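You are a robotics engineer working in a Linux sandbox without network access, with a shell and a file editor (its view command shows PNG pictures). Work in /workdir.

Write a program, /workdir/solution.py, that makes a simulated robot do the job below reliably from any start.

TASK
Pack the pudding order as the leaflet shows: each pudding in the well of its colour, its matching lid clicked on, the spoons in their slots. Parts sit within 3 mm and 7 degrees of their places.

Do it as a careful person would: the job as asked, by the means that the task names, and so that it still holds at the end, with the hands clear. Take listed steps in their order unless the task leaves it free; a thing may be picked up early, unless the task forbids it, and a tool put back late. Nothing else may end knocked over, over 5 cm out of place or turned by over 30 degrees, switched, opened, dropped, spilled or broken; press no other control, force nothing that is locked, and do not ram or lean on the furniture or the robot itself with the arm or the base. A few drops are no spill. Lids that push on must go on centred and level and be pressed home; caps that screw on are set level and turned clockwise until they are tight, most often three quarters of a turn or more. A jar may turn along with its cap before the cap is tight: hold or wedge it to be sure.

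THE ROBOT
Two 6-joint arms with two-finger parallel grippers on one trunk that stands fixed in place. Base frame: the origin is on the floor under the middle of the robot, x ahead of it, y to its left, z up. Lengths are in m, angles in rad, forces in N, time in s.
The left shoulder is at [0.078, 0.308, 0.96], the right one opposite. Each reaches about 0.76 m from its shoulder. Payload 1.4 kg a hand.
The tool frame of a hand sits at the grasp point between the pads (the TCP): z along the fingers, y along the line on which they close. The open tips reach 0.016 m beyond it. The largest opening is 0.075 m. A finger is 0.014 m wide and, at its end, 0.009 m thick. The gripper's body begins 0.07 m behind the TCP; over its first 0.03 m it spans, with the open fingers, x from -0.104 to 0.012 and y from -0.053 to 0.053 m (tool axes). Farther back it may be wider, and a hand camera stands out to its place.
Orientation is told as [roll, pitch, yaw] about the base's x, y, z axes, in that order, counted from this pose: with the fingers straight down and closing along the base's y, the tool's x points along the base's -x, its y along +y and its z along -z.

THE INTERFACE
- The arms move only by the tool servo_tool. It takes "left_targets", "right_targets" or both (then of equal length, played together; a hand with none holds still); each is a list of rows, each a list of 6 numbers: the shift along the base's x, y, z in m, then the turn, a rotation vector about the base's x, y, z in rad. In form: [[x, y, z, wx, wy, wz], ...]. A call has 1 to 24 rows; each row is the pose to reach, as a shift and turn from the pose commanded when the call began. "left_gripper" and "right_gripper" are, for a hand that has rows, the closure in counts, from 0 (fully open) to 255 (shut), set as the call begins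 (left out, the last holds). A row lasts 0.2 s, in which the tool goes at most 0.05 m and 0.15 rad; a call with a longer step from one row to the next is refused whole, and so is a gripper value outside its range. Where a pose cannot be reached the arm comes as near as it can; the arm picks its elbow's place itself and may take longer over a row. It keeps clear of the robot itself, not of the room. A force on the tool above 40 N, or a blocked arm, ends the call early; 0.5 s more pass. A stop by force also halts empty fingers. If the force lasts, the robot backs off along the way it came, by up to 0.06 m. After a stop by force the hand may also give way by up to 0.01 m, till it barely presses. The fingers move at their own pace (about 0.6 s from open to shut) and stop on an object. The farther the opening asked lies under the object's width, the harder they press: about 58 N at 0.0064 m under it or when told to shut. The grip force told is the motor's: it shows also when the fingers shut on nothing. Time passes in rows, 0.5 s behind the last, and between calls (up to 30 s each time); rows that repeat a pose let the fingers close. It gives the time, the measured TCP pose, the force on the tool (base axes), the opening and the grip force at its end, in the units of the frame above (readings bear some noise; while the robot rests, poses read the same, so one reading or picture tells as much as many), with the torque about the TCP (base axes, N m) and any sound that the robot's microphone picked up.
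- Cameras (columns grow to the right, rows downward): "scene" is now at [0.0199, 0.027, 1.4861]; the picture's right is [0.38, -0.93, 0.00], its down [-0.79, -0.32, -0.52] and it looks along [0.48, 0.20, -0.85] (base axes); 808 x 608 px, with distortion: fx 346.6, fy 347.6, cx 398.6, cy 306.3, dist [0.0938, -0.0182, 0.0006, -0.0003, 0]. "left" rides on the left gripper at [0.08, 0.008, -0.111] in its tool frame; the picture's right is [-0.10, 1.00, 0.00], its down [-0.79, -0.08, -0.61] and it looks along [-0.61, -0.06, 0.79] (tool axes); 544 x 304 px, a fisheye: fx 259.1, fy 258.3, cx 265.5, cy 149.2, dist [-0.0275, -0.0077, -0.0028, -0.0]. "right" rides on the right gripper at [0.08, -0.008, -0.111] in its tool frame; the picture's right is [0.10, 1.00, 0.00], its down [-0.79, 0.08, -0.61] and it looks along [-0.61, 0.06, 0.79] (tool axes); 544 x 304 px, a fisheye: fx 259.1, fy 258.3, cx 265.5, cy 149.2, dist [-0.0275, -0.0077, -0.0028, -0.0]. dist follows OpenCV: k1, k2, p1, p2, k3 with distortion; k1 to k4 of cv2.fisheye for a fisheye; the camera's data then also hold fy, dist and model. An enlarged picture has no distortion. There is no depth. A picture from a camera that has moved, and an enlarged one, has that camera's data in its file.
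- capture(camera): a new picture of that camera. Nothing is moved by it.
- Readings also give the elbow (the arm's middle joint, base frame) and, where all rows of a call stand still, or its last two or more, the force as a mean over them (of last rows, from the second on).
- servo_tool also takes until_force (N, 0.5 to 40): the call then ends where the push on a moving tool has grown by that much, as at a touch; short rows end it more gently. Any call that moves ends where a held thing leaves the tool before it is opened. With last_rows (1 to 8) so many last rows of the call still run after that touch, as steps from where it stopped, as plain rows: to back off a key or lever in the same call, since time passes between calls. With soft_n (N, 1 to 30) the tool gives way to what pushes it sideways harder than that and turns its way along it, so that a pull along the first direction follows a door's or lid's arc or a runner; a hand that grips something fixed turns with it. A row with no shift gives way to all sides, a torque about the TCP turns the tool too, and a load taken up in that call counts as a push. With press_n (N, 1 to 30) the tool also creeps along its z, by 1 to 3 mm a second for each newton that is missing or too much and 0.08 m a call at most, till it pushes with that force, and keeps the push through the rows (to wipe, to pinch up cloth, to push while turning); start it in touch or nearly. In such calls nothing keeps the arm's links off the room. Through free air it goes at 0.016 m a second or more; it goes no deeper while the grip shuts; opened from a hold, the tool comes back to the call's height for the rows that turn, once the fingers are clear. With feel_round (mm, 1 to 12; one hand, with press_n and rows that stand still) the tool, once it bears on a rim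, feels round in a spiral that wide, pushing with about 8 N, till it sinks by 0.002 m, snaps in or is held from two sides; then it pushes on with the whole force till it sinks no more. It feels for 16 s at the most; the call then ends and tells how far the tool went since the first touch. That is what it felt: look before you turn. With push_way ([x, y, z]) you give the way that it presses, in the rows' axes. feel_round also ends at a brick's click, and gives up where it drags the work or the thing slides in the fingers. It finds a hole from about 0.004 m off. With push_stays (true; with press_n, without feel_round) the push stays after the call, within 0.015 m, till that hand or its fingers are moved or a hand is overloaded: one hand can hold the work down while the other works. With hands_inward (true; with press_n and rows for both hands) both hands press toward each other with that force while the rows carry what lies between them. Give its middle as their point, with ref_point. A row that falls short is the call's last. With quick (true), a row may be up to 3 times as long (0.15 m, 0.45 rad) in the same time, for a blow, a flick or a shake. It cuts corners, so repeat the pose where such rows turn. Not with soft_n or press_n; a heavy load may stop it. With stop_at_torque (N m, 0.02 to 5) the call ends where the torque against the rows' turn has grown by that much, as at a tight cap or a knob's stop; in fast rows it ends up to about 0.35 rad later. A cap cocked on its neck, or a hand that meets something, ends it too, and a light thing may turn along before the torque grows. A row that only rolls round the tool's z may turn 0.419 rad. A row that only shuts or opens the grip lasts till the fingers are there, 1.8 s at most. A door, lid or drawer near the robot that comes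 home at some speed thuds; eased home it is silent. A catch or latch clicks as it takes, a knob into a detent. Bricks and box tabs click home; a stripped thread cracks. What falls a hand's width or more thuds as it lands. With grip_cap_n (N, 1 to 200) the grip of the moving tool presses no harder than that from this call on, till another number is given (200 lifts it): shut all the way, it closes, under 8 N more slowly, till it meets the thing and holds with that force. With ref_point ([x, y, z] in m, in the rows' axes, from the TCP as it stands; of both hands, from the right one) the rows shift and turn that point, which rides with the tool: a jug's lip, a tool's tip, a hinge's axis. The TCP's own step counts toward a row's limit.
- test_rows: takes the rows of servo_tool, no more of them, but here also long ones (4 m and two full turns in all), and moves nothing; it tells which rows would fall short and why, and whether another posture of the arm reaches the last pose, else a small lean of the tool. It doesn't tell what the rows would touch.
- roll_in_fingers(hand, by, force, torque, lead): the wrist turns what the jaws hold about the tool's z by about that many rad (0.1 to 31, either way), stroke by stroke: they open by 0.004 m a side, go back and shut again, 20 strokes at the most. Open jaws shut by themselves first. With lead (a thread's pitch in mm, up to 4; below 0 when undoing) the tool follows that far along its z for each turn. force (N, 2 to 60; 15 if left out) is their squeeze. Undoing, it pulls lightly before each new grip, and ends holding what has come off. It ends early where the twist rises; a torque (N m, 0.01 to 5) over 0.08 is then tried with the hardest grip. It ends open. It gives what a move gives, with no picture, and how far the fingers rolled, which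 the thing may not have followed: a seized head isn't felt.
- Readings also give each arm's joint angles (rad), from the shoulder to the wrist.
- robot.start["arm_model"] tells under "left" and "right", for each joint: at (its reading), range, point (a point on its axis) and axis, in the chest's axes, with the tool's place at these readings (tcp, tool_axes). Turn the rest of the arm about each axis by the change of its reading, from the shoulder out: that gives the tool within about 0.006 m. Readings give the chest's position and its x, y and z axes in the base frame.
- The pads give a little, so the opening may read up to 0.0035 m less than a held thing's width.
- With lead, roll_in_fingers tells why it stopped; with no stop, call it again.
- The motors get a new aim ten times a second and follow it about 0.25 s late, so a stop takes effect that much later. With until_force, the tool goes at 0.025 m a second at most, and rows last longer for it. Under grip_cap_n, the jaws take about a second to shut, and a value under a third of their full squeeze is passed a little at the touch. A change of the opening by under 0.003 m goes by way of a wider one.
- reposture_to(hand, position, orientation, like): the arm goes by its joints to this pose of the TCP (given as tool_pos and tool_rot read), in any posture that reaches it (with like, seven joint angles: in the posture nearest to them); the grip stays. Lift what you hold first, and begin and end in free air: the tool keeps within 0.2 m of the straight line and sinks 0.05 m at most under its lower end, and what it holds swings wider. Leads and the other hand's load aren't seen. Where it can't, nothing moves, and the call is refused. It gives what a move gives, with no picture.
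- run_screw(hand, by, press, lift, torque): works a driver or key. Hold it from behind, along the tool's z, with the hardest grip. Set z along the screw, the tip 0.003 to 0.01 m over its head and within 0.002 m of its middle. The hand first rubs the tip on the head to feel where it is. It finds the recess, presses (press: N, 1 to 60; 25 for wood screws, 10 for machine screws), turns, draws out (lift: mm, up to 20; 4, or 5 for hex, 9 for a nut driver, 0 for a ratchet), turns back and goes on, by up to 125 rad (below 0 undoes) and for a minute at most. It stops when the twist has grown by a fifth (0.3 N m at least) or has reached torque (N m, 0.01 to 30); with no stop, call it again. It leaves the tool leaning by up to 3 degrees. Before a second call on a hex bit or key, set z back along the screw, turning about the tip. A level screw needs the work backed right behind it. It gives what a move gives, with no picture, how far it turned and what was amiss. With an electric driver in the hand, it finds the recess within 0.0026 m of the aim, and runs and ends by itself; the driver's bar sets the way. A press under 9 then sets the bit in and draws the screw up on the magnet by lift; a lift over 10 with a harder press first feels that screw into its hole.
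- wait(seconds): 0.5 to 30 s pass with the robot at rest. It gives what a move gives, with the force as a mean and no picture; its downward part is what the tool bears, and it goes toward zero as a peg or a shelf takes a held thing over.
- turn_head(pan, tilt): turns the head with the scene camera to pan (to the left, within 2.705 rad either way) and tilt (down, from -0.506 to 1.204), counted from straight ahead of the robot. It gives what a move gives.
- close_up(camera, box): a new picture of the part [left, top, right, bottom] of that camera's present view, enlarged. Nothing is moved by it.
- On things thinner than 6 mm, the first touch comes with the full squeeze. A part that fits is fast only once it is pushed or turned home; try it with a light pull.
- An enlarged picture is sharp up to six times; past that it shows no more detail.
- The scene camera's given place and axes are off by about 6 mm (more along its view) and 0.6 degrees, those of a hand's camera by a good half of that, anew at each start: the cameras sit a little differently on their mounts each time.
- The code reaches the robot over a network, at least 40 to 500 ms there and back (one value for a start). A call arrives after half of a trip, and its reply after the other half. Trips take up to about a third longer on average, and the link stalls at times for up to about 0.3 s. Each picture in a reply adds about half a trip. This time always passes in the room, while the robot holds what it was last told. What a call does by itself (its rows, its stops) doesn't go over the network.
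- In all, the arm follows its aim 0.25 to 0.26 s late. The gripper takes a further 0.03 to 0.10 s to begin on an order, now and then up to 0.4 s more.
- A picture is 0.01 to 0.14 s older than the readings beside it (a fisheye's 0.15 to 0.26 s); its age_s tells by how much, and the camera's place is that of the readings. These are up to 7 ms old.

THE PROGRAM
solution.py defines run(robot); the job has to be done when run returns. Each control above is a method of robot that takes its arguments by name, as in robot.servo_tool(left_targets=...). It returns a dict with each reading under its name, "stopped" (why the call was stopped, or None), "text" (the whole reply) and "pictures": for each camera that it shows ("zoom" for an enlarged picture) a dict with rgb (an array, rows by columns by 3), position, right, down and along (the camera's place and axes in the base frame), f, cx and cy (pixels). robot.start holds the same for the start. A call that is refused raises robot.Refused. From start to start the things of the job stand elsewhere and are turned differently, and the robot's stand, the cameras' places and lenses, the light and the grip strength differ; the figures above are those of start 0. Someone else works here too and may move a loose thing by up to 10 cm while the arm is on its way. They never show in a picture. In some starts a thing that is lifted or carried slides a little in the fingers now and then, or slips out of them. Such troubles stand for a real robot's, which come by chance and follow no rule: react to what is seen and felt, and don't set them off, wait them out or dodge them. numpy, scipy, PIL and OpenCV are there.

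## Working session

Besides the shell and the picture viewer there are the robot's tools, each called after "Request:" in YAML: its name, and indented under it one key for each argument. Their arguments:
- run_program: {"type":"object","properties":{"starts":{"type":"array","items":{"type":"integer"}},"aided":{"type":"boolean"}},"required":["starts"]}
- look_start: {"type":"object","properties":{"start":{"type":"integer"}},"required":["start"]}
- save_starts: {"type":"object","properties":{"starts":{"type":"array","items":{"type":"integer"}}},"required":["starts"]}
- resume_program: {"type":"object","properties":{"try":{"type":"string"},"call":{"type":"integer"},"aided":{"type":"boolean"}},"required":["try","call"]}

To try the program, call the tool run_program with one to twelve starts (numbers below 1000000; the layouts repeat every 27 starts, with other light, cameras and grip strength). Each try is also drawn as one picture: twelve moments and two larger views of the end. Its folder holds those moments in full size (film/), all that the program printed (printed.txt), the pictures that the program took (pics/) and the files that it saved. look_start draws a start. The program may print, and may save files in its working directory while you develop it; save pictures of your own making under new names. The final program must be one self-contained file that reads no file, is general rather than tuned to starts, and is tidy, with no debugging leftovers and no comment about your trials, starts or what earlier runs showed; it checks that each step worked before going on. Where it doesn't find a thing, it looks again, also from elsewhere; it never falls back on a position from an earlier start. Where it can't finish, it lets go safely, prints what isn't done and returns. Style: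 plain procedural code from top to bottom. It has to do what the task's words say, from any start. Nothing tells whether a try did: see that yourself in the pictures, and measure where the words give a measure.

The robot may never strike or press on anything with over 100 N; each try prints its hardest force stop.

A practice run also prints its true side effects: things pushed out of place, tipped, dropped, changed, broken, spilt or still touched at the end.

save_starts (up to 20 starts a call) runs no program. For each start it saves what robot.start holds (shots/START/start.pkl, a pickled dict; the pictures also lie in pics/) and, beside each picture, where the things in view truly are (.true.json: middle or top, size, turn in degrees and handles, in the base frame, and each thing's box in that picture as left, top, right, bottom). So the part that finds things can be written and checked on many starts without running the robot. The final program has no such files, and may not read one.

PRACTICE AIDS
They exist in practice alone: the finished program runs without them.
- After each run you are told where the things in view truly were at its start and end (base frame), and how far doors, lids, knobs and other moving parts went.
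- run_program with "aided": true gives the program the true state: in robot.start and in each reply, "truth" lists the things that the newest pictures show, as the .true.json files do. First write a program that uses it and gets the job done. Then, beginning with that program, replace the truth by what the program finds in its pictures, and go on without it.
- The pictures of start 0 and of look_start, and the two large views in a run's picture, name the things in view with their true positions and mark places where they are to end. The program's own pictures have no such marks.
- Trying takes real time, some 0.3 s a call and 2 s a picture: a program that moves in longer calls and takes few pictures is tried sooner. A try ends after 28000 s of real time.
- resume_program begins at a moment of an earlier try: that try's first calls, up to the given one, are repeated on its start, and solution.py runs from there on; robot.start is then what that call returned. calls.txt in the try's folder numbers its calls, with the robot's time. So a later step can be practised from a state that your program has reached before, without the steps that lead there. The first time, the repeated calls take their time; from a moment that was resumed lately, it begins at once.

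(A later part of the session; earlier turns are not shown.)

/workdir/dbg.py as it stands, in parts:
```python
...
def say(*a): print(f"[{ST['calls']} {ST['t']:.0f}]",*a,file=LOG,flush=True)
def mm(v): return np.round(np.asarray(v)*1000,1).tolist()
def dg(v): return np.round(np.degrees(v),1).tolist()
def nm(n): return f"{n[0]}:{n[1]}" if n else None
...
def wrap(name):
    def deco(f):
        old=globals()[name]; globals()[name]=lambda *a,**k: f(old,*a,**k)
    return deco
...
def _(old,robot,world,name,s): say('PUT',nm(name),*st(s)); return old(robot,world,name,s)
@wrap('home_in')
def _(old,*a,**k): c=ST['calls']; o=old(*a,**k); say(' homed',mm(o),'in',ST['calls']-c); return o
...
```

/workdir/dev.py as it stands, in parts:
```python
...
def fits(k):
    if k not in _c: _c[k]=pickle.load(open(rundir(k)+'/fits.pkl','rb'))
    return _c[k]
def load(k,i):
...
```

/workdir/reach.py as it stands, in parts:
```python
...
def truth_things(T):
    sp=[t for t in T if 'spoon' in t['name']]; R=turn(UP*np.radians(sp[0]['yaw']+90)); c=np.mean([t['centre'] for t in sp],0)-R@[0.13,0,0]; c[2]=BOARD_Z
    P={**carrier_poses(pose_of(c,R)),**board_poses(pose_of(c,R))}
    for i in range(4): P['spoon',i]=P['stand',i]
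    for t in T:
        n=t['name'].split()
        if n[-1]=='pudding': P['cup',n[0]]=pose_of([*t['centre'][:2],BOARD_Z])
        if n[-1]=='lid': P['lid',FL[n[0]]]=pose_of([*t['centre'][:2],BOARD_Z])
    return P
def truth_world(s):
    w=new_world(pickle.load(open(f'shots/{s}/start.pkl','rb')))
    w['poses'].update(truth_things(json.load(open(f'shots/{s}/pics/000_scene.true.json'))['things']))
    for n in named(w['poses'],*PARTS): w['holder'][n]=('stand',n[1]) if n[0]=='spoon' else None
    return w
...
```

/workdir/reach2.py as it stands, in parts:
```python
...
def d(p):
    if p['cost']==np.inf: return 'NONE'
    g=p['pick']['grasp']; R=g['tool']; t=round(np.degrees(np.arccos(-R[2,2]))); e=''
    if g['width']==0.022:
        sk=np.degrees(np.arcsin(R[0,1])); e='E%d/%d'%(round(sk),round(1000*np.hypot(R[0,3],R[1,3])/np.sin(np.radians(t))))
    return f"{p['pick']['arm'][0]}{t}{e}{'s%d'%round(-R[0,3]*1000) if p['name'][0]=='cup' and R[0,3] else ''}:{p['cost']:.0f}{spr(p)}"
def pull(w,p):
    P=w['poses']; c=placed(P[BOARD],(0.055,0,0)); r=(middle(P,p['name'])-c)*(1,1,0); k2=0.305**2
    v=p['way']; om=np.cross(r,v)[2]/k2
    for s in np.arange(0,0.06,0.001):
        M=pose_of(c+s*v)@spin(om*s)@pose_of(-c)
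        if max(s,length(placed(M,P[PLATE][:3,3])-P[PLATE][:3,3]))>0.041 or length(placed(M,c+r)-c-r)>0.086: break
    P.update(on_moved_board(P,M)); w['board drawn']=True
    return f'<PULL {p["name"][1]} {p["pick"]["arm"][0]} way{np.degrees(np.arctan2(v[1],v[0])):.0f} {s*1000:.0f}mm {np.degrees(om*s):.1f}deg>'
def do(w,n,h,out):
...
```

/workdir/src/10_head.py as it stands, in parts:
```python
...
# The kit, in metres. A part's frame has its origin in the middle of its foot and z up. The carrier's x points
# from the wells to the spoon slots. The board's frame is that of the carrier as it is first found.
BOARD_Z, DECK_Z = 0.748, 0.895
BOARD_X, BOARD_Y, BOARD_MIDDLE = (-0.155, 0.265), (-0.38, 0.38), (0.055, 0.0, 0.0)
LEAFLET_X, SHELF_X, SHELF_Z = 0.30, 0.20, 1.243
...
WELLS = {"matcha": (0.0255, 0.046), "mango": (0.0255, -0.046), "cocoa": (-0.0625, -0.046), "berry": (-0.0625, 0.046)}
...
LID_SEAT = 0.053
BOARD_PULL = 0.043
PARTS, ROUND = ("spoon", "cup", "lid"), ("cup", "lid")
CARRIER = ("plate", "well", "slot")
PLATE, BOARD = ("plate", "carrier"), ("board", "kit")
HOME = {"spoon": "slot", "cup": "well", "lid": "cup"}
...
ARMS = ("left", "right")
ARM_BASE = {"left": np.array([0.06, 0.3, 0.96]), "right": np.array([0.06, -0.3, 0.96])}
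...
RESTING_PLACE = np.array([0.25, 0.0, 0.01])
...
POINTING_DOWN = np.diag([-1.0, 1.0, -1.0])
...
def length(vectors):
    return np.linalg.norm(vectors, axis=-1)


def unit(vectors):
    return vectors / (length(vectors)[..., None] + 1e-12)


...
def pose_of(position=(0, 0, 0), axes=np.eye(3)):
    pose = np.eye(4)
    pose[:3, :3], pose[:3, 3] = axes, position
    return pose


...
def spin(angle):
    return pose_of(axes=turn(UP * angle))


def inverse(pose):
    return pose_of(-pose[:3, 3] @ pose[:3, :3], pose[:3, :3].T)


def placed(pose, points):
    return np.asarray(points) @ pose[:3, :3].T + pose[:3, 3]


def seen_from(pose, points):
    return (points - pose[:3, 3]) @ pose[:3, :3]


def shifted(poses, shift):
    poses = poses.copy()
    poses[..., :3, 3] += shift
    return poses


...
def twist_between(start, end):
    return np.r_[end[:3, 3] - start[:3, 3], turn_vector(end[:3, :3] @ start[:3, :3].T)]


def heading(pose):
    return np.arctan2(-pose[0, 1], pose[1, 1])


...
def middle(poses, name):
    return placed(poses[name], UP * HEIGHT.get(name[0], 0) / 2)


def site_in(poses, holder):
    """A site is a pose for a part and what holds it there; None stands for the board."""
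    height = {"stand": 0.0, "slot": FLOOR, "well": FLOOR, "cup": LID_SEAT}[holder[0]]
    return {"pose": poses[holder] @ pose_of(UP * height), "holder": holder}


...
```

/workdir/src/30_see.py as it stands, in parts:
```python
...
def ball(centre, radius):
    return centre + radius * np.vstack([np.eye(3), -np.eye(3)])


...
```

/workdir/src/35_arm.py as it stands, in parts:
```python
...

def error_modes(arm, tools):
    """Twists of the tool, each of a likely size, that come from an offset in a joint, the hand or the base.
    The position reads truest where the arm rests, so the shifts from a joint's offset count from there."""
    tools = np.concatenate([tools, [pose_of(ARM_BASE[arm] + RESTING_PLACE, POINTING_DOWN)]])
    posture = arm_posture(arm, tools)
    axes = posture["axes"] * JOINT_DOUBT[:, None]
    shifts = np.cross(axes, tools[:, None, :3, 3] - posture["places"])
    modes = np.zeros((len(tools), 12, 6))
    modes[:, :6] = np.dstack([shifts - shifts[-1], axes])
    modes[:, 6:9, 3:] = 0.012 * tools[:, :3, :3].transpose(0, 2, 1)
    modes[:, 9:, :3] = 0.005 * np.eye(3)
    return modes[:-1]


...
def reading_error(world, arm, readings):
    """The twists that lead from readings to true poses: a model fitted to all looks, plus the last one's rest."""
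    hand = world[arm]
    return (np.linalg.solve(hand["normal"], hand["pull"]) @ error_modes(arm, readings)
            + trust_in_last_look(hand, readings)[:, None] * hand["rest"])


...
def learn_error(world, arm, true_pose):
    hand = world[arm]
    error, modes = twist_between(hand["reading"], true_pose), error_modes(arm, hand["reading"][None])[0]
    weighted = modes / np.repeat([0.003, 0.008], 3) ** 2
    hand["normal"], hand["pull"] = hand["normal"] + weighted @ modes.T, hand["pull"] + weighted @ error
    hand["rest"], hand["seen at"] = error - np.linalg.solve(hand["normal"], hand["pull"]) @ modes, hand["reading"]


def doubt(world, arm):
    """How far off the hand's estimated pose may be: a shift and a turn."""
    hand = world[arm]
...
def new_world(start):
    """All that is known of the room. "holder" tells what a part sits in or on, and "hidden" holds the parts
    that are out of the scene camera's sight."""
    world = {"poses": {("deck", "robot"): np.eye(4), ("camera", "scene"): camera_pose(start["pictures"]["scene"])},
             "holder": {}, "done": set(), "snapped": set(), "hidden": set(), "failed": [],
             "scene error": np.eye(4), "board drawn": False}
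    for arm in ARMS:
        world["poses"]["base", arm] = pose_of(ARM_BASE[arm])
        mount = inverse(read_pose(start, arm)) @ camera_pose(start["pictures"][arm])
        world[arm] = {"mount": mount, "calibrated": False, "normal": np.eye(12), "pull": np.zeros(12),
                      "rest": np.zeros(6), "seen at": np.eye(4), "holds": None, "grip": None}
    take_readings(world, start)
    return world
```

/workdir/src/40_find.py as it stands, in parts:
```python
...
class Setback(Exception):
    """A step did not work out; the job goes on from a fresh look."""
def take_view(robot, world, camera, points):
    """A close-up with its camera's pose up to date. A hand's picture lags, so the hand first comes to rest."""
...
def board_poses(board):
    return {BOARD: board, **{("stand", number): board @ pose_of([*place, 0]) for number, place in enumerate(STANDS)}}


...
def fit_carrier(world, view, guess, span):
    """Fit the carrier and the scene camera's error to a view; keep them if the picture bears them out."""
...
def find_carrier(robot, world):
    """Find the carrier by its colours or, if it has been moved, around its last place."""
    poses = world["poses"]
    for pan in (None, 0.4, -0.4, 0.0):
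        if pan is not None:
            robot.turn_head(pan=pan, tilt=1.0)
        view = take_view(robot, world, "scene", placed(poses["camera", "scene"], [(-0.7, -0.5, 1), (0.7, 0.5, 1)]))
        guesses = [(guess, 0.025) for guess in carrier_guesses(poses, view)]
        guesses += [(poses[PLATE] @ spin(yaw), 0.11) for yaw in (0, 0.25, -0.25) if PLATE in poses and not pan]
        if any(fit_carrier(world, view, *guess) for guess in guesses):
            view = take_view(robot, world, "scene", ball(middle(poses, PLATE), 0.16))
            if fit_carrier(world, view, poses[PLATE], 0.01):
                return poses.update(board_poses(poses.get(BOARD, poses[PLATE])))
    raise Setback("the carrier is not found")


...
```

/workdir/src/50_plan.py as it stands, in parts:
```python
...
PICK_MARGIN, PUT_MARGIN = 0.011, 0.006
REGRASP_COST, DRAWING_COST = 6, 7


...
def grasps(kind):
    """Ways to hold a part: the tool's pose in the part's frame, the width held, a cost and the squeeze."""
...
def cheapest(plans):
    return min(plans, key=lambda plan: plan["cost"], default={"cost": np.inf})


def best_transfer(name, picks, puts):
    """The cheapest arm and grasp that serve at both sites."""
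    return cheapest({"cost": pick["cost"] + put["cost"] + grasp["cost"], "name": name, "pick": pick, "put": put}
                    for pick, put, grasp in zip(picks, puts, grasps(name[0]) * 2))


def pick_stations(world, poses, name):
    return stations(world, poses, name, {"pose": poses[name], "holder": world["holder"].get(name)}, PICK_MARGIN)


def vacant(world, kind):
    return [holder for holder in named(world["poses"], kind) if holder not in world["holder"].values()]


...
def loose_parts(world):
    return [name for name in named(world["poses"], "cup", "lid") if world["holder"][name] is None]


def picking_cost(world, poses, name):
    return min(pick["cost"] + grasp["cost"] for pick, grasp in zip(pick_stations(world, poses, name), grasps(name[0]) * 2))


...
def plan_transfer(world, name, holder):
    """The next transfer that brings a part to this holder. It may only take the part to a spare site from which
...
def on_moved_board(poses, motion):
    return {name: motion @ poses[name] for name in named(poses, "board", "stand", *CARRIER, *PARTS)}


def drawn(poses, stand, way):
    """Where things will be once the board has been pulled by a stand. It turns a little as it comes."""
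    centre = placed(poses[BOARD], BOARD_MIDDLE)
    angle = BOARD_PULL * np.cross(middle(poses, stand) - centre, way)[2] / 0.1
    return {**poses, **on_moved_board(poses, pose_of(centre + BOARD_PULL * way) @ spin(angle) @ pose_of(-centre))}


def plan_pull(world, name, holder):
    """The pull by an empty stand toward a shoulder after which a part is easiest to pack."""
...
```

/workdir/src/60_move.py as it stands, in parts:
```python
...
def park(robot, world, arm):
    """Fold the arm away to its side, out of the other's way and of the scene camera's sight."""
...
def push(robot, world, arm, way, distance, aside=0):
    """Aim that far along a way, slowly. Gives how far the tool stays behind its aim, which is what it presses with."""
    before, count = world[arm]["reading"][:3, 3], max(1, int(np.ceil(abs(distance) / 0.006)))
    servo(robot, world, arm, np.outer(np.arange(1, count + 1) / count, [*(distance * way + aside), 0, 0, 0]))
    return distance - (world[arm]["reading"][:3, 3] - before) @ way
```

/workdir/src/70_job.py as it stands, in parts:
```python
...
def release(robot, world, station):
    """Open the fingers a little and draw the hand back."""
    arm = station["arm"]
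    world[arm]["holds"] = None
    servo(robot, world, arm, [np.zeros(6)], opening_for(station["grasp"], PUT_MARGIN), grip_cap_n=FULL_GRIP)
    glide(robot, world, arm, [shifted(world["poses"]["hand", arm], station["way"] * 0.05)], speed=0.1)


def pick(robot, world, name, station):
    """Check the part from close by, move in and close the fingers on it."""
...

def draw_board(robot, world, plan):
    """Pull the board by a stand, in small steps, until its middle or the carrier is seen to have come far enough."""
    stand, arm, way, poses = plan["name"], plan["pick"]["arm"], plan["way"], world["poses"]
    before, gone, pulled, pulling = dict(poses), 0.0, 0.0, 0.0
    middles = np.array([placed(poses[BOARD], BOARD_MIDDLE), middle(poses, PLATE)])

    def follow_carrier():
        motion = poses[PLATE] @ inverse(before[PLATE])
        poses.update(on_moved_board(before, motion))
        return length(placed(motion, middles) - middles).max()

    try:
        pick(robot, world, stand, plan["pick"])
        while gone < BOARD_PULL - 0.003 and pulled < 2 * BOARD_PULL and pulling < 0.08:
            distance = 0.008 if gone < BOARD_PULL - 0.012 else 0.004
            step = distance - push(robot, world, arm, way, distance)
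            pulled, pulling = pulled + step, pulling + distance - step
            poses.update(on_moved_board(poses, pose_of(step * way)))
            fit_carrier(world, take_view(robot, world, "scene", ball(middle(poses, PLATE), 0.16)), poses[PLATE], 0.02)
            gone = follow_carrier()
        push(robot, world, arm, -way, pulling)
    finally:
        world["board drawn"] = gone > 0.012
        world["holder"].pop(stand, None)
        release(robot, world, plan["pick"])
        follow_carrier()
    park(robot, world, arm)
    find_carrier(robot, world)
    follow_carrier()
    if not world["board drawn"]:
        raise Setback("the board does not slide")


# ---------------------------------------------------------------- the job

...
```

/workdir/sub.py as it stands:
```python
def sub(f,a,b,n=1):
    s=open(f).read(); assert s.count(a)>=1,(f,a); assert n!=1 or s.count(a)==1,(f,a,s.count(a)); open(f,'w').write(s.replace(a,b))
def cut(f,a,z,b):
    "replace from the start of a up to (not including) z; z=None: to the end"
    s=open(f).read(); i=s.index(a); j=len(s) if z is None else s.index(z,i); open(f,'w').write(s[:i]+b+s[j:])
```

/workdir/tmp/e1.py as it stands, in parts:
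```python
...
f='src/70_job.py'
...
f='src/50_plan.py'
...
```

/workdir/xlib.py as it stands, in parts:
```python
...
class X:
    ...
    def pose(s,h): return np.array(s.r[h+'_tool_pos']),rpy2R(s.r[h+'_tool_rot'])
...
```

View /workdir/runs/041_start284/film.png

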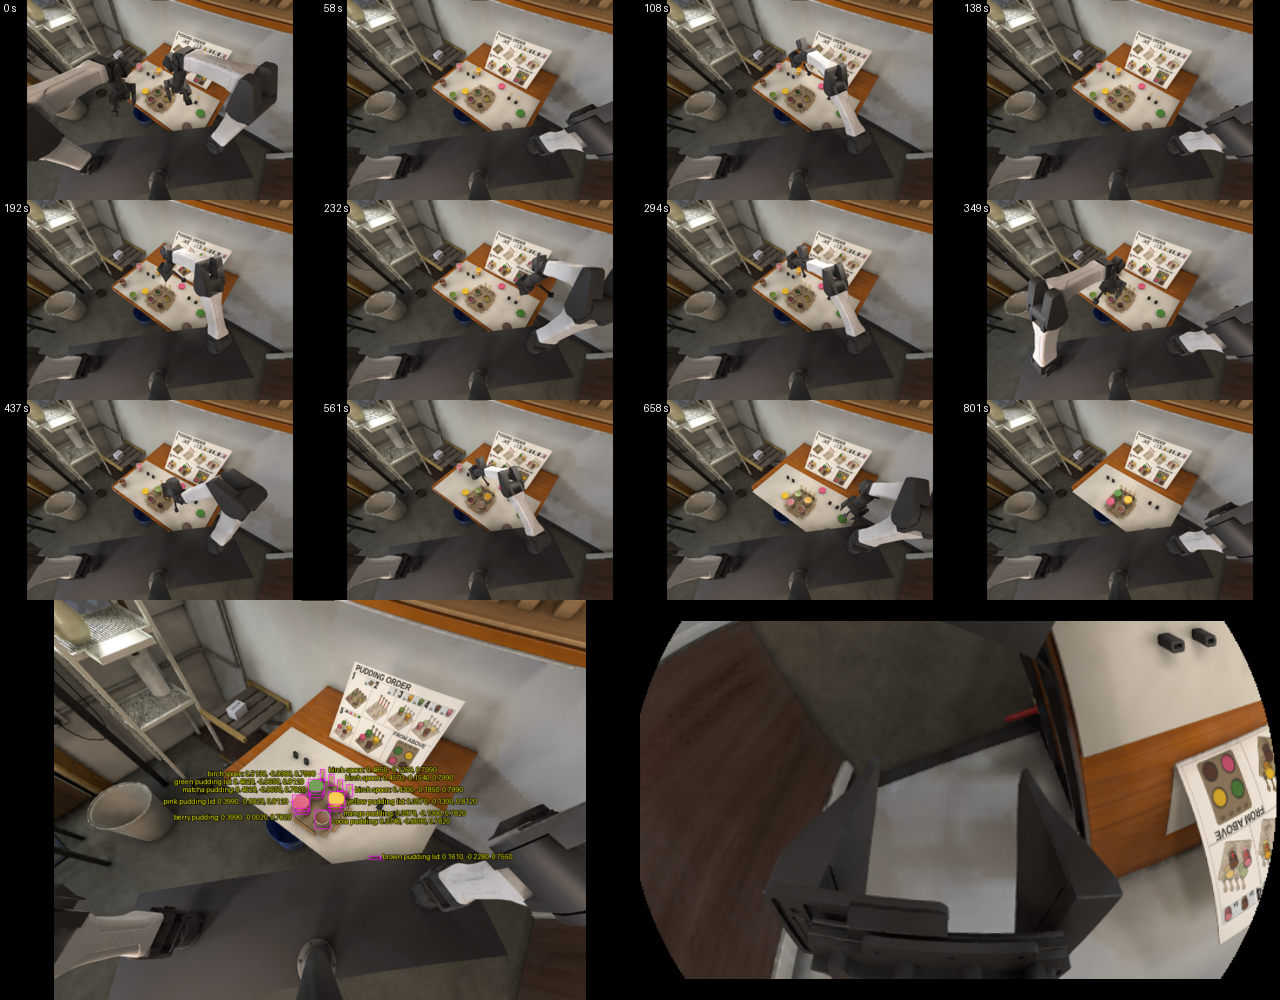

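```bash
cd /workdir && export OMP_NUM_THREADS=1 OPENBLAS_NUM_THREADS=1 && sed -n 224,226p runs/041_start284/say.txt | cut -c1-400; cat > tmp/q1.py <<'E'
import sys; sys.path.insert(0,'.')
from reach2 import *
F=fits('41.284'); w=pickle.load(open('runs/041_start284/world.pkl','rb'))
r=[f for f in F if f['call']<=238][-1]
w['poses']=dict(r['out']); w['holder']=dict(r['holder']); w['board drawn']=False
P=w['poses']; n=('lid','cocoa'); print(P.get(n), loose_parts(w))
print('direct',d(plan_transfer(w,('cup','berry'),('well','berry'))))
p=plan_pull(w,('cup','berry'),('well','berry')); print(p['cost'],p['name'],p['way'])
for o in loose_parts(w): print(o,picking_cost(w,P,o),picking_cost(w,drawn(P,p['name'],p['way']),o))
for s,g in zip(pick_stations(w,P,n),grasps('lid')*2): print(round(s['cost'],1),end=' ')
E
python3 tmp/q1.py; grep -h "PICK lid:cocoa" runs/03[345]_start{203,230,257}/say.txt runs/0*_start{14,41,68,95,122,149}/say.txt 2>/dev/null | cut -c1-150
```

```text
[236 497]   servo l 10 cmd [-142.2, 176.5, 30.4] [-8.6, 4.4, 41.5] miss [1.8, -1.5, 1.8] [-0.2, -0.2, -0.3] F [-0.2, -0.2, -0.9] w 64.8 0.1   
[238 497] SURVEY fit128 fits 1 carrier 0.94 [-0.0, -0.1] s/cumat=0.95 s/cuman=0.97 s/cucoc=0.93 s/cuber=0.97 s/limat=0.96 s/liman=0.89 s/licoc=0.95 s/liber=0.94 s/sp0=0.97 s/sp1=0.98 s/sp2=0.99 s/sp3=0.96 unconfirmed [] new {}
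[238 497] PICK stand:1 r 45 0.015 spin 44.5 cost 1.4 None [665.5, -56.9, 748.0] real 1144
[[ 9.99999999e-01  7.49636567e-09 -4.63339942e-05  1.92852506e-01]
 [-9.02908520e-09  9.99999999e-01 -3.30798058e-05 -2.35177347e-01]
 [ 4.63339939e-05  3.30798061e-05  9.99999998e-01  7.47986348e-01]
 [ 0.00000000e+00  0.00000000e+00  0.00000000e+00  1.00000000e+00]] [('cup', 'berry'), ('lid', 'matcha'), ('lid', 'mango'), ('lid', 'cocoa'), ('lid', 'berry')]
direct NONE
10.387734605183612 ('stand', 1) [-0.94602066  0.32410633  0.        ]
('cup', 'berry') inf 2.5497059562103868
('lid', 'matcha') 0.039331300524603686 0.08743114284239444
('lid', 'mango') 0.3608391687899072 0.10735476446511331
('lid', 'cocoa') inf inf
('lid', 'berry') 7.343270115701256e-08 9.375227372972081e-05
inf inf inf inf inf inf inf inf inf inf inf inf inf inf inf inf inf inf inf inf [240 533] PICK lid:cocoa r 25 0.06 spin -3.8 cost 2.1 None [202.4, -229.7, 748.0] real 1223
[369 812] PICK lid:cocoa r 10 0.06 spin -46.3 cost 0.0 None [327.3, -462.2, 746.9] real 1776
[233 533] PICK lid:cocoa r 25 0.06 spin -5.1 cost 2.7 None [201.3, -234.4, 748.0] real 1311
[365 811] PICK lid:cocoa r 10 0.06 spin -46.8 cost 0.0 None [331.9, -468.7, 747.3] real 1839
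[264 630] PICK lid:cocoa r 25 0.06 spin -3.8 cost 0.4 None [207.0, -227.6, 747.9] real 1505
[397 933] PICK lid:cocoa r 10 0.06 spin -44.5 cost 0.0 None [335.2, -455.8, 747.3] real 2057
[223 507] PICK lid:cocoa l 40 0.06 spin -8.4 cost 0.0 None [659.1, 211.1, 748.0] real 851
[229 525] PICK lid:cocoa l 40 0.06 spin -8.4 cost 0.0 None [659.1, 211.1, 748.0] real 877
[235 542] PICK lid:cocoa l 40 0.06 spin -8.4 cost 0.0 None [659.1, 211.1, 748.0] real 902
[243 580] PICK lid:cocoa r 25 0.06 spin -5.7 cost 4.2 None [199.0, -237.2, 748.0] real 1180
[253 606] PICK lid:cocoa r 10 0.06 spin 22.0 cost 0.0 None [284.8, -272.3, 748.0] real 1215
[253 641] PICK lid:cocoa r 25 0.06 spin -4.5 cost 0.7 None [205.9, -230.0, 747.9] real 1470
[313 734] PICK lid:cocoa r 25 0.06 spin -4.7 cost 1.3 None [205.6, -231.2, 748.0] real 1664
[373 827] PICK lid:cocoa r 25 0.06 spin -5.1 cost 1.2 None [208.2, -231.2, 748.0] real 1844
[440 930] PICK lid:cocoa l 25 0.06 spin 45.5 cost 2.6 None [207.2, -232.0, 748.0] real 2056
[446 941] PICK lid:cocoa r 25 0.06 spin -5.0 cost 2.0 None [206.7, -231.7, 748.0] real 2076
[280 553] PICK lid:cocoa r 25 0.06 spin -4.1 cost 4.5 None [198.4, -232.6, 747.9] real 1300
[567 1270] PICK lid:cocoa r 25 0.06 spin 4.5 cost 2.4 None [202.1, -249.9, 747.0] real 2474
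```

```bash
cd /workdir && export OMP_NUM_THREADS=1 OPENBLAS_NUM_THREADS=1 && cat > tmp/q2.py <<'E'
import sys; sys.path.insert(0,'.')
from reach import *
R=[]
for dr in sorted(glob.glob('runs/03[2345]_*')+glob.glob('runs/041_*')):
    s=int(dr.split('start')[1]); 
    if not os.path.exists(dr+'/world.pkl'): continue
    w=pickle.load(open(dr+'/world.pkl','rb')); F=pickle.load(open(dr+'/fits.pkl','rb'))
    T=truth_things(json.load(open(f'shots/{s%27}/pics/000_scene.true.json'))['things']) if s%27 not in(12,) else truth_things(json.load(open(f'shots/12/pics/000_scene.true.json'))['things'])
    f=[f for f in F if BOARD in f['poses']][0]; e=(f['poses'][BOARD][:3,3]-T[BOARD][:3,3])[:2]
    c=np.array([np.linalg.solve(w[a]['normal'],w[a]['pull'])[9:11] for a in ARMS]); 
    near=np.array([reading_error({a:{**w[a],'rest':np.zeros(6)}},a,pose_of(ARM_BASE[a]+[0.2,0,-0.15],POINTING_DOWN)[None])[0][:2] for a in ARMS])
    R.append(np.r_[e,c.mean(0),near.mean(0)])
R=np.array(R)*1000; ok=np.abs(R[:,:2]).max(1)<25; R=R[ok]; print(len(R)); print('raw',R[:,:2].std(0),R[:,:2].mean(0)); 
for k in (2,4):
  for g in (0.7,1,1.3): print(k,g,(R[:,:2]-g*R[:,k:k+2]).std(0).round(1),(R[:,:2]-g*R[:,k:k+2]).mean(0).round(1))
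print(R[-6:].round(1))
E
python3 tmp/q2.py; grep -n "deck\|BOARD in\|BOARD\]" src/*.py | cut -c1-170
```

```text
src/10_head.py:42:          "deck": [(0.16, 0.43, 0, 0, 0, DECK_Z)],
src/30_see.py:55:    at_deck_level = points + rays * np.clip((DECK_Z - 0.002 - points[:, 2:]) / np.maximum(rays[:, 2:], 1e-3), 0, 1)
src/30_see.py:56:    far, rays, free = length(rays), unit(rays), distance_to("deck", at_deck_level) > 0
src/35_arm.py:114:    world = {"poses": {("deck", "robot"): np.eye(4), ("camera", "scene"): camera_pose(start["pictures"]["scene"])},
src/40_find.py:90:    points = placed(poses[BOARD], np.dstack([xs, ys, 0 * xs]))
src/40_find.py:180:        if BOARD in poses:
src/40_find.py:181:            views = [take_view(robot, world, "scene", placed(poses[BOARD], half)) for half in halves]
src/50_plan.py:38:    if BOARD in poses:
src/50_plan.py:39:        back = seen_from(poses[BOARD], points)[..., 0]
src/50_plan.py:41:    for name in named(poses, "deck", "base", *CARRIER, "stand", *PARTS):
src/50_plan.py:42:        near = length(points - middle(poses, name)) < {"deck": np.inf, "base": 0.2, "plate": 0.2}.get(name[0], 0.11)
src/50_plan.py:192:    spots = placed(poses[BOARD], [(x, y, 0.005) for x in xs for y in ys])
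src/50_plan.py:194:                   for other in named(poses, "deck", "plate", "stand", *PARTS)], 0)
src/50_plan.py:246:    centre = placed(poses[BOARD], BOARD_MIDDLE)
src/70_job.py:187:    middles = np.array([placed(poses[BOARD], BOARD_MIDDLE), middle(poses, PLATE)])
src/70_job.py:247:    places = [placed(poses[BOARD], (x, y, 0)) for y in (-0.22, 0.22, 0.0) for x in (-0.08, 0.055, 0.19)]Traceback (most recent call last):
  File "/workdir/tmp/q2.py", line 9, in <module>
    f=[f for f in F if BOARD in f['poses']][0]; e=(f['poses'][BOARD][:3,3]-T[BOARD][:3,3])[:2]
      ~~~~~~~~~~~~~~~~~~~~~~~~~~~~~~~~~~~~~^^^
IndexError: list index out of range
```

```bash
cd /workdir && export OMP_NUM_THREADS=1 OPENBLAS_NUM_THREADS=1 && sed -i "s/^    f=\[f for f in F if BOARD in/    if not any(BOARD in f['poses'] for f in F): continue\n&/" tmp/q2.py && python3 tmp/q2.py; sed -n 40,70p src/30_see.py
```

```text
42
raw [5.70671998 4.19662815] [-0.28308414  0.26524413]
2 0.7 [606.4 553.2] [ 226.1 -117.4]
2 1 [868.6 792. ] [ 323.1 -167.9]
2 1.3 [1130.8 1030.7] [ 420.1 -218.3]
4 0.7 [2.8 2. ] [ 1.8 -0.3]
4 1 [2.  1.6] [ 2.8 -0.6]
4 1.3 [2.1 2. ] [ 3.7 -0.8]
[[ 9.7000e+00  2.5000e+00  1.0866e+03  9.1840e+02  4.8000e+00  4.7000e+00]
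 [-7.8000e+00  2.7000e+00 -1.1855e+03  1.6487e+03 -1.0500e+01  8.2000e+00]
 [-6.1000e+00 -7.1000e+00 -1.5321e+03 -7.8070e+02 -9.2000e+00 -3.6000e+00]
 [ 1.4000e+00  5.6000e+00 -1.4690e+02  1.0695e+03 -2.2000e+00  5.1000e+00]
 [-7.7000e+00  4.4000e+00 -1.8097e+03  8.3780e+02 -1.1400e+01  3.8000e+00]
 [ 1.9000e+00  7.2000e+00 -1.0410e+02  1.2012e+03 -2.1000e+00  5.6000e+00]]
    return view["f"] * local[..., :2] / np.maximum(local[..., 2:], 1e-3) + view["centre"]


def in_picture(view, pixels, border=4):
    return ((pixels > border) & (pixels < np.array(view["image"].shape[1::-1]) - 1 - border)).all(-1)


def colours_at(view, pixels):
    pixels = pixels.astype(np.float32)
    return cv2.remap(view["image"], pixels[..., 0], pixels[..., 1], cv2.INTER_LINEAR, borderMode=cv2.BORDER_REPLICATE)


def unobstructed(poses, view, points, owner=None):
    """Which points no known thing hides from the camera."""
    rays = poses[view["camera"]][:3, 3] - points
    at_deck_level = points + rays * np.clip((DECK_Z - 0.002 - points[:, 2:]) / np.maximum(rays[:, 2:], 1e-3), 0, 1)
    far, rays, free = length(rays), unit(rays), distance_to("deck", at_deck_level) > 0
    for name in named(poses, *PARTS, "well", "slot", "stand", "finger"):
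        if name == owner and name[0] != "well":
            continue
        offsets = middle(poses, name) - points
        radius = {"finger": 0.075, "slot": 0.021, "stand": 0.02, "well": 0.036}.get(name[0], 0.048)
        closest = np.clip((offsets * rays).sum(1), 0, far)
        near = free & (length(offsets - rays * closest[:, None]) < radius)
        if near.any():
            steps = closest[near, None] + np.arange(-radius, radius, 0.0025)
            steps = np.clip(steps, 0.005 if name == owner else 0.001, far[near, None])
            passed = points[near, None] + steps[..., None] * rays[near, None]
            free[near] = ~blocks_view(name, seen_from(poses[name], passed)).any(1)
    return free
```

```bash
cd /workdir && export OMP_NUM_THREADS=1 OPENBLAS_NUM_THREADS=1 && cp -r src old/src_041 && PYTHONPATH=. python3 - <<'E'
from sub import *
f='src/10_head.py'
sub(f,'''# from the wells to the spoon slots. The board's frame is that of the carrier as it is first found.''','''# from the wells to the spoon slots. The frames of the board and the table are that of the carrier as first found.''')
sub(f,'''PLATE, BOARD = ("plate", "carrier"), ("board", "kit")''','''PLATE, BOARD, TABLE, DECK = ("plate", "carrier"), ("board", "kit"), ("table", "room"), ("deck", "robot")''')
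f='src/35_arm.py'
sub(f,'''    hand["rest"], hand["seen at"] = error - np.linalg.solve(hand["normal"], hand["pull"]) @ modes, hand["reading"]
''','''    hand["rest"], hand["seen at"] = error - np.linalg.solve(hand["normal"], hand["pull"]) @ modes, hand["reading"]
    # A shift that both arms share is the scene camera's, so the robot's own deck seems shifted by it as well.
    shifts = [reading_error(world, side, resting_pose(side)[None])[0, :3] for side in ARMS]
    world["poses"][DECK] = pose_of(np.mean(shifts, 0) * (1, 1, 0))
''')
sub(f,'''def error_modes(arm, tools):''','''def resting_pose(arm):
    return pose_of(ARM_BASE[arm] + RESTING_PLACE, POINTING_DOWN)


def error_modes(arm, tools):''')
sub(f,'[pose_of(ARM_BASE[arm] + RESTING_PLACE, POINTING_DOWN)]])','[resting_pose(arm)]])')
sub(f,'{("deck", "robot"): np.eye(4),','{DECK: np.eye(4),')
sub(f,'"board drawn": False','"pulls": 0')
f='src/40_find.py'
sub(f,'''                return poses.update(board_poses(poses.get(BOARD, poses[PLATE])))''','''                poses.setdefault(TABLE, poses[PLATE])
                return poses.update(board_poses(poses.get(BOARD, poses[PLATE])))''')
f='src/50_plan.py'
sub(f,'''    if BOARD in poses:
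        back = seen_from(poses[BOARD], points)[..., 0]''','''    if TABLE in poses:
        back = seen_from(poses[TABLE], points)[..., 0]''')
cut(f,'def drawn(',None,'''def drawn(poses, stand, stroke):
    """Where things will be once the board has been pulled by a stand. It turns a little as it comes."""
    centre = placed(poses[BOARD], BOARD_MIDDLE)
    angle = np.cross(middle(poses, stand) - centre, stroke)[2] / 0.1
    return {**poses, **on_moved_board(poses, pose_of(centre + stroke) @ spin(angle) @ pose_of(-centre))}


def drift(board, earlier):
    """How far the board's middle, or the carrier's place on it, has come from an earlier pose."""
    return max(length(placed(board, point) - placed(earlier, point)) for point in (BOARD_MIDDLE, (0, 0, 0)))


def may_lie_at(poses, board):
    """Whether the board is still near its own place, and clear of the leaflet."""
    back = seen_from(poses[TABLE], placed(board, [(BOARD_X[1], y, 0) for y in (-0.25, 0.25)]))[:, 0].max()
    return drift(board, poses[TABLE]) < MOST_DRIFT and back < LEAFLET_X - 0.01


def plan_step(world, name, holder):
    """The next step toward packing a part. If it stands too far off or too close to the robot, the loose board
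    is drawn a little by an empty stand."""
    poses, plans = world["poses"], [plan_transfer(world, name, holder)]
    ways = [unit((ARM_BASE[arm] - poses[name][:3, 3]) * (1, 1, 0)) for arm in ARMS] + [np.array([1.0, 0.0, 0.0])]
    for stand, way in itertools.product(vacant(world, "stand"), ways):
        strokes = [size * way for size in np.arange(0.02, 0.063, 0.002) if may_lie_at(poses, drawn(poses, stand, size * way)[BOARD])]
        if strokes and plans[0]["cost"] > DRAWING_COST and world["pulls"] < MOST_PULLS:
            after = drawn(poses, stand, strokes[-1])
            pull = best_transfer(stand, pick_stations(world, poses, stand), pick_stations(world, after, stand))
            if pull["cost"] < DRAWING_COST:
                later = plan_transfer({**world, "poses": after}, name, holder)
                plans.append({**pull, "way": way, "stroke": drift(after[BOARD], poses[BOARD]),
                              "cost": DRAWING_COST + pull["cost"] / 3 + later["cost"]})
    return cheapest(plans)


''')
sub(f,'REGRASP_COST, DRAWING_COST = 6, 7','REGRASP_COST, DRAWING_COST = 6, 7\nMOST_DRIFT, MOST_PULLS = 0.043, 4')
sub('src/10_head.py','BOARD_PULL = 0.043\n','')
f='src/70_job.py'
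cut(f,'def draw_board(robot','# ---------------------------------------------------------------- the job','''def draw_board(robot, world, plan):
    """Draw the board by a stand, in small steps, until the carrier on it is seen to have come far enough."""
    stand, arm, way, poses = plan["name"], plan["pick"]["arm"], plan["way"], world["poses"]
    before, gone, pulled, pulling = dict(poses), 0.0, 0.0, 0.0
    limit = max(MOST_DRIFT - 0.003, drift(poses[BOARD], poses[TABLE]) + 0.002)

    def follow_carrier():
        poses.update(on_moved_board(before, poses[PLATE] @ inverse(before[PLATE])))
        return drift(poses[BOARD], before[BOARD])

    try:
        pick(robot, world, stand, plan["pick"])
        world["pulls"] += 1
        while gone < plan["stroke"] - 0.002 and drift(poses[BOARD], poses[TABLE]) < limit and pulled < 0.11 and pulling < 0.08:
            distance = 0.008 if gone < plan["stroke"] - 0.012 else 0.004
            step = distance - push(robot, world, arm, way, distance)
            pulled, pulling = pulled + step, pulling + distance - step
            poses.update(on_moved_board(poses, pose_of(step * way)))
            fit_carrier(world, take_view(robot, world, "scene", ball(middle(poses, PLATE), 0.16)), poses[PLATE], 0.02)
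            gone = follow_carrier()
        push(robot, world, arm, -way, pulling)
    finally:
        world["holder"].pop(stand, None)
        release(robot, world, plan["pick"])
        follow_carrier()
    park(robot, world, arm)
    find_carrier(robot, world)
    if follow_carrier() < 0.012:
        raise Setback("the board does not slide")


''')
f='reach2.py'
cut(f,'def pull(','def do(','''def pull(w,p):
    P=w['poses']; v=p['way']; B=P[BOARD]; P.update(drawn(P,p['name'],v*p['stroke'])); w['pulls']+=1
    return f'<PULL {p["name"][1]} {p["pick"]["arm"][0]} way{np.degrees(np.arctan2(v[1],v[0])):.0f} {p["stroke"]*1000:.0f}mm drift {drift(P[BOARD],P[TABLE])*1000:.0f} {np.degrees(heading(P[BOARD])-heading(B)):.1f}deg>'
''')
sub('reach.py',"    for i in range(4): P['spoon',i]","    P[TABLE]=P[BOARD]\n    for i in range(4): P['spoon',i]")
sub('dbg.py',"@wrap('home_in')","""@wrap('draw_board')
def _(old,robot,world,plan):
    say('DRAW',nm(plan['name']),plan['way'].round(2),mm(plan['stroke']),round(plan['cost'],1))
    try: old(robot,world,plan)
    finally: P=world['poses']; say('DRAWN',mm(drift(P[BOARD],P[TABLE])),dg(heading(P[BOARD])-heading(P[TABLE])),'deck',mm(P[DECK][:2,3]))
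@wrap('fit_carrier')
def _(old,world,view,guess,span):
    ok=old(world,view,guess,span)
    if span==0.02: say('  carrier',ok,mm(twist_between(guess,world['poses'][PLATE])[:2]),mm(world['poses'][PLATE][:2,3]),dg(heading(world['poses'][PLATE])))
    return ok
@wrap('home_in')""")
E
grep -n '"deck"\|BOARD_PULL\|board drawn\|loose_parts\|plan_aside' src/*.py | cut -c1-160; ./build.sh
cat > tmp/q3.py <<'E'
import sys; sys.path.insert(0,'.')
from reach2 import *
w=truth_world(14)
for n in list(w['poses']):
    if n[0] not in('hand','camera','finger','deck','base'): w['poses'][n]=shifted(w['poses'][n],[float(sys.argv[1]),0,0])
out=[]
for i in range(4): w['poses']['spoon',i],w['holder']['spoon',i]=site_in(w['poses'],('slot',i))['pose'],('slot',i)
t=time.time()
for k,h in(('cup','well'),('lid','cup')):
    for f in WELLS: do(w,(k,f),(h,f),out)
print(*out,time.time()-t)
E
(python3 tmp/q3.py 0.006 & python3 tmp/q3.py -0.009; wait)
```

```text
src/10_head.py:29:PLATE, BOARD, TABLE, DECK = ("plate", "carrier"), ("board", "kit"), ("table", "room"), ("deck", "robot")
src/10_head.py:41:          "deck": [(0.16, 0.43, 0, 0, 0, DECK_Z)],
src/30_see.py:56:    far, rays, free = length(rays), unit(rays), distance_to("deck", at_deck_level) > 0
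src/50_plan.py:41:    for name in named(poses, "deck", "base", *CARRIER, "stand", *PARTS):
src/50_plan.py:42:        near = length(points - middle(poses, name)) < {"deck": np.inf, "base": 0.2, "plate": 0.2}.get(name[0], 0.11)
src/50_plan.py:195:                   for other in named(poses, "deck", "plate", "stand", *PARTS)], 0)
src/50_plan.py:203:def loose_parts(world):
src/50_plan.py:211:def plan_aside(world, name, later_cost):
src/50_plan.py:232:    for other in loose_parts(world) if best["cost"] > REGRASP_COST else ():
src/50_plan.py:236:                aside = plan_aside(world, other, lambda scene: picking_cost(world, scene, name))
1784 solution.py
l32:0 r50:2(20,279) l22:0(23,95) l69s18:7(9,279) r10:0 r25:3 (NONE)<PULL 2 r way0 20mm drift 20 2.1deg> r18:2 r10:0 55.308300495147705
l32:0 r58:2 l32:0 (l72s22:17(5,276))<PULL 2 r way162 42mm drift 42 -4.7deg> l69s13:6(11,296) r10:1 l18:1(33,19) (NONE)<PULL 3 r way0 62mm drift 26 7.5deg> r0:0 r18:0 57.507808208465576
```

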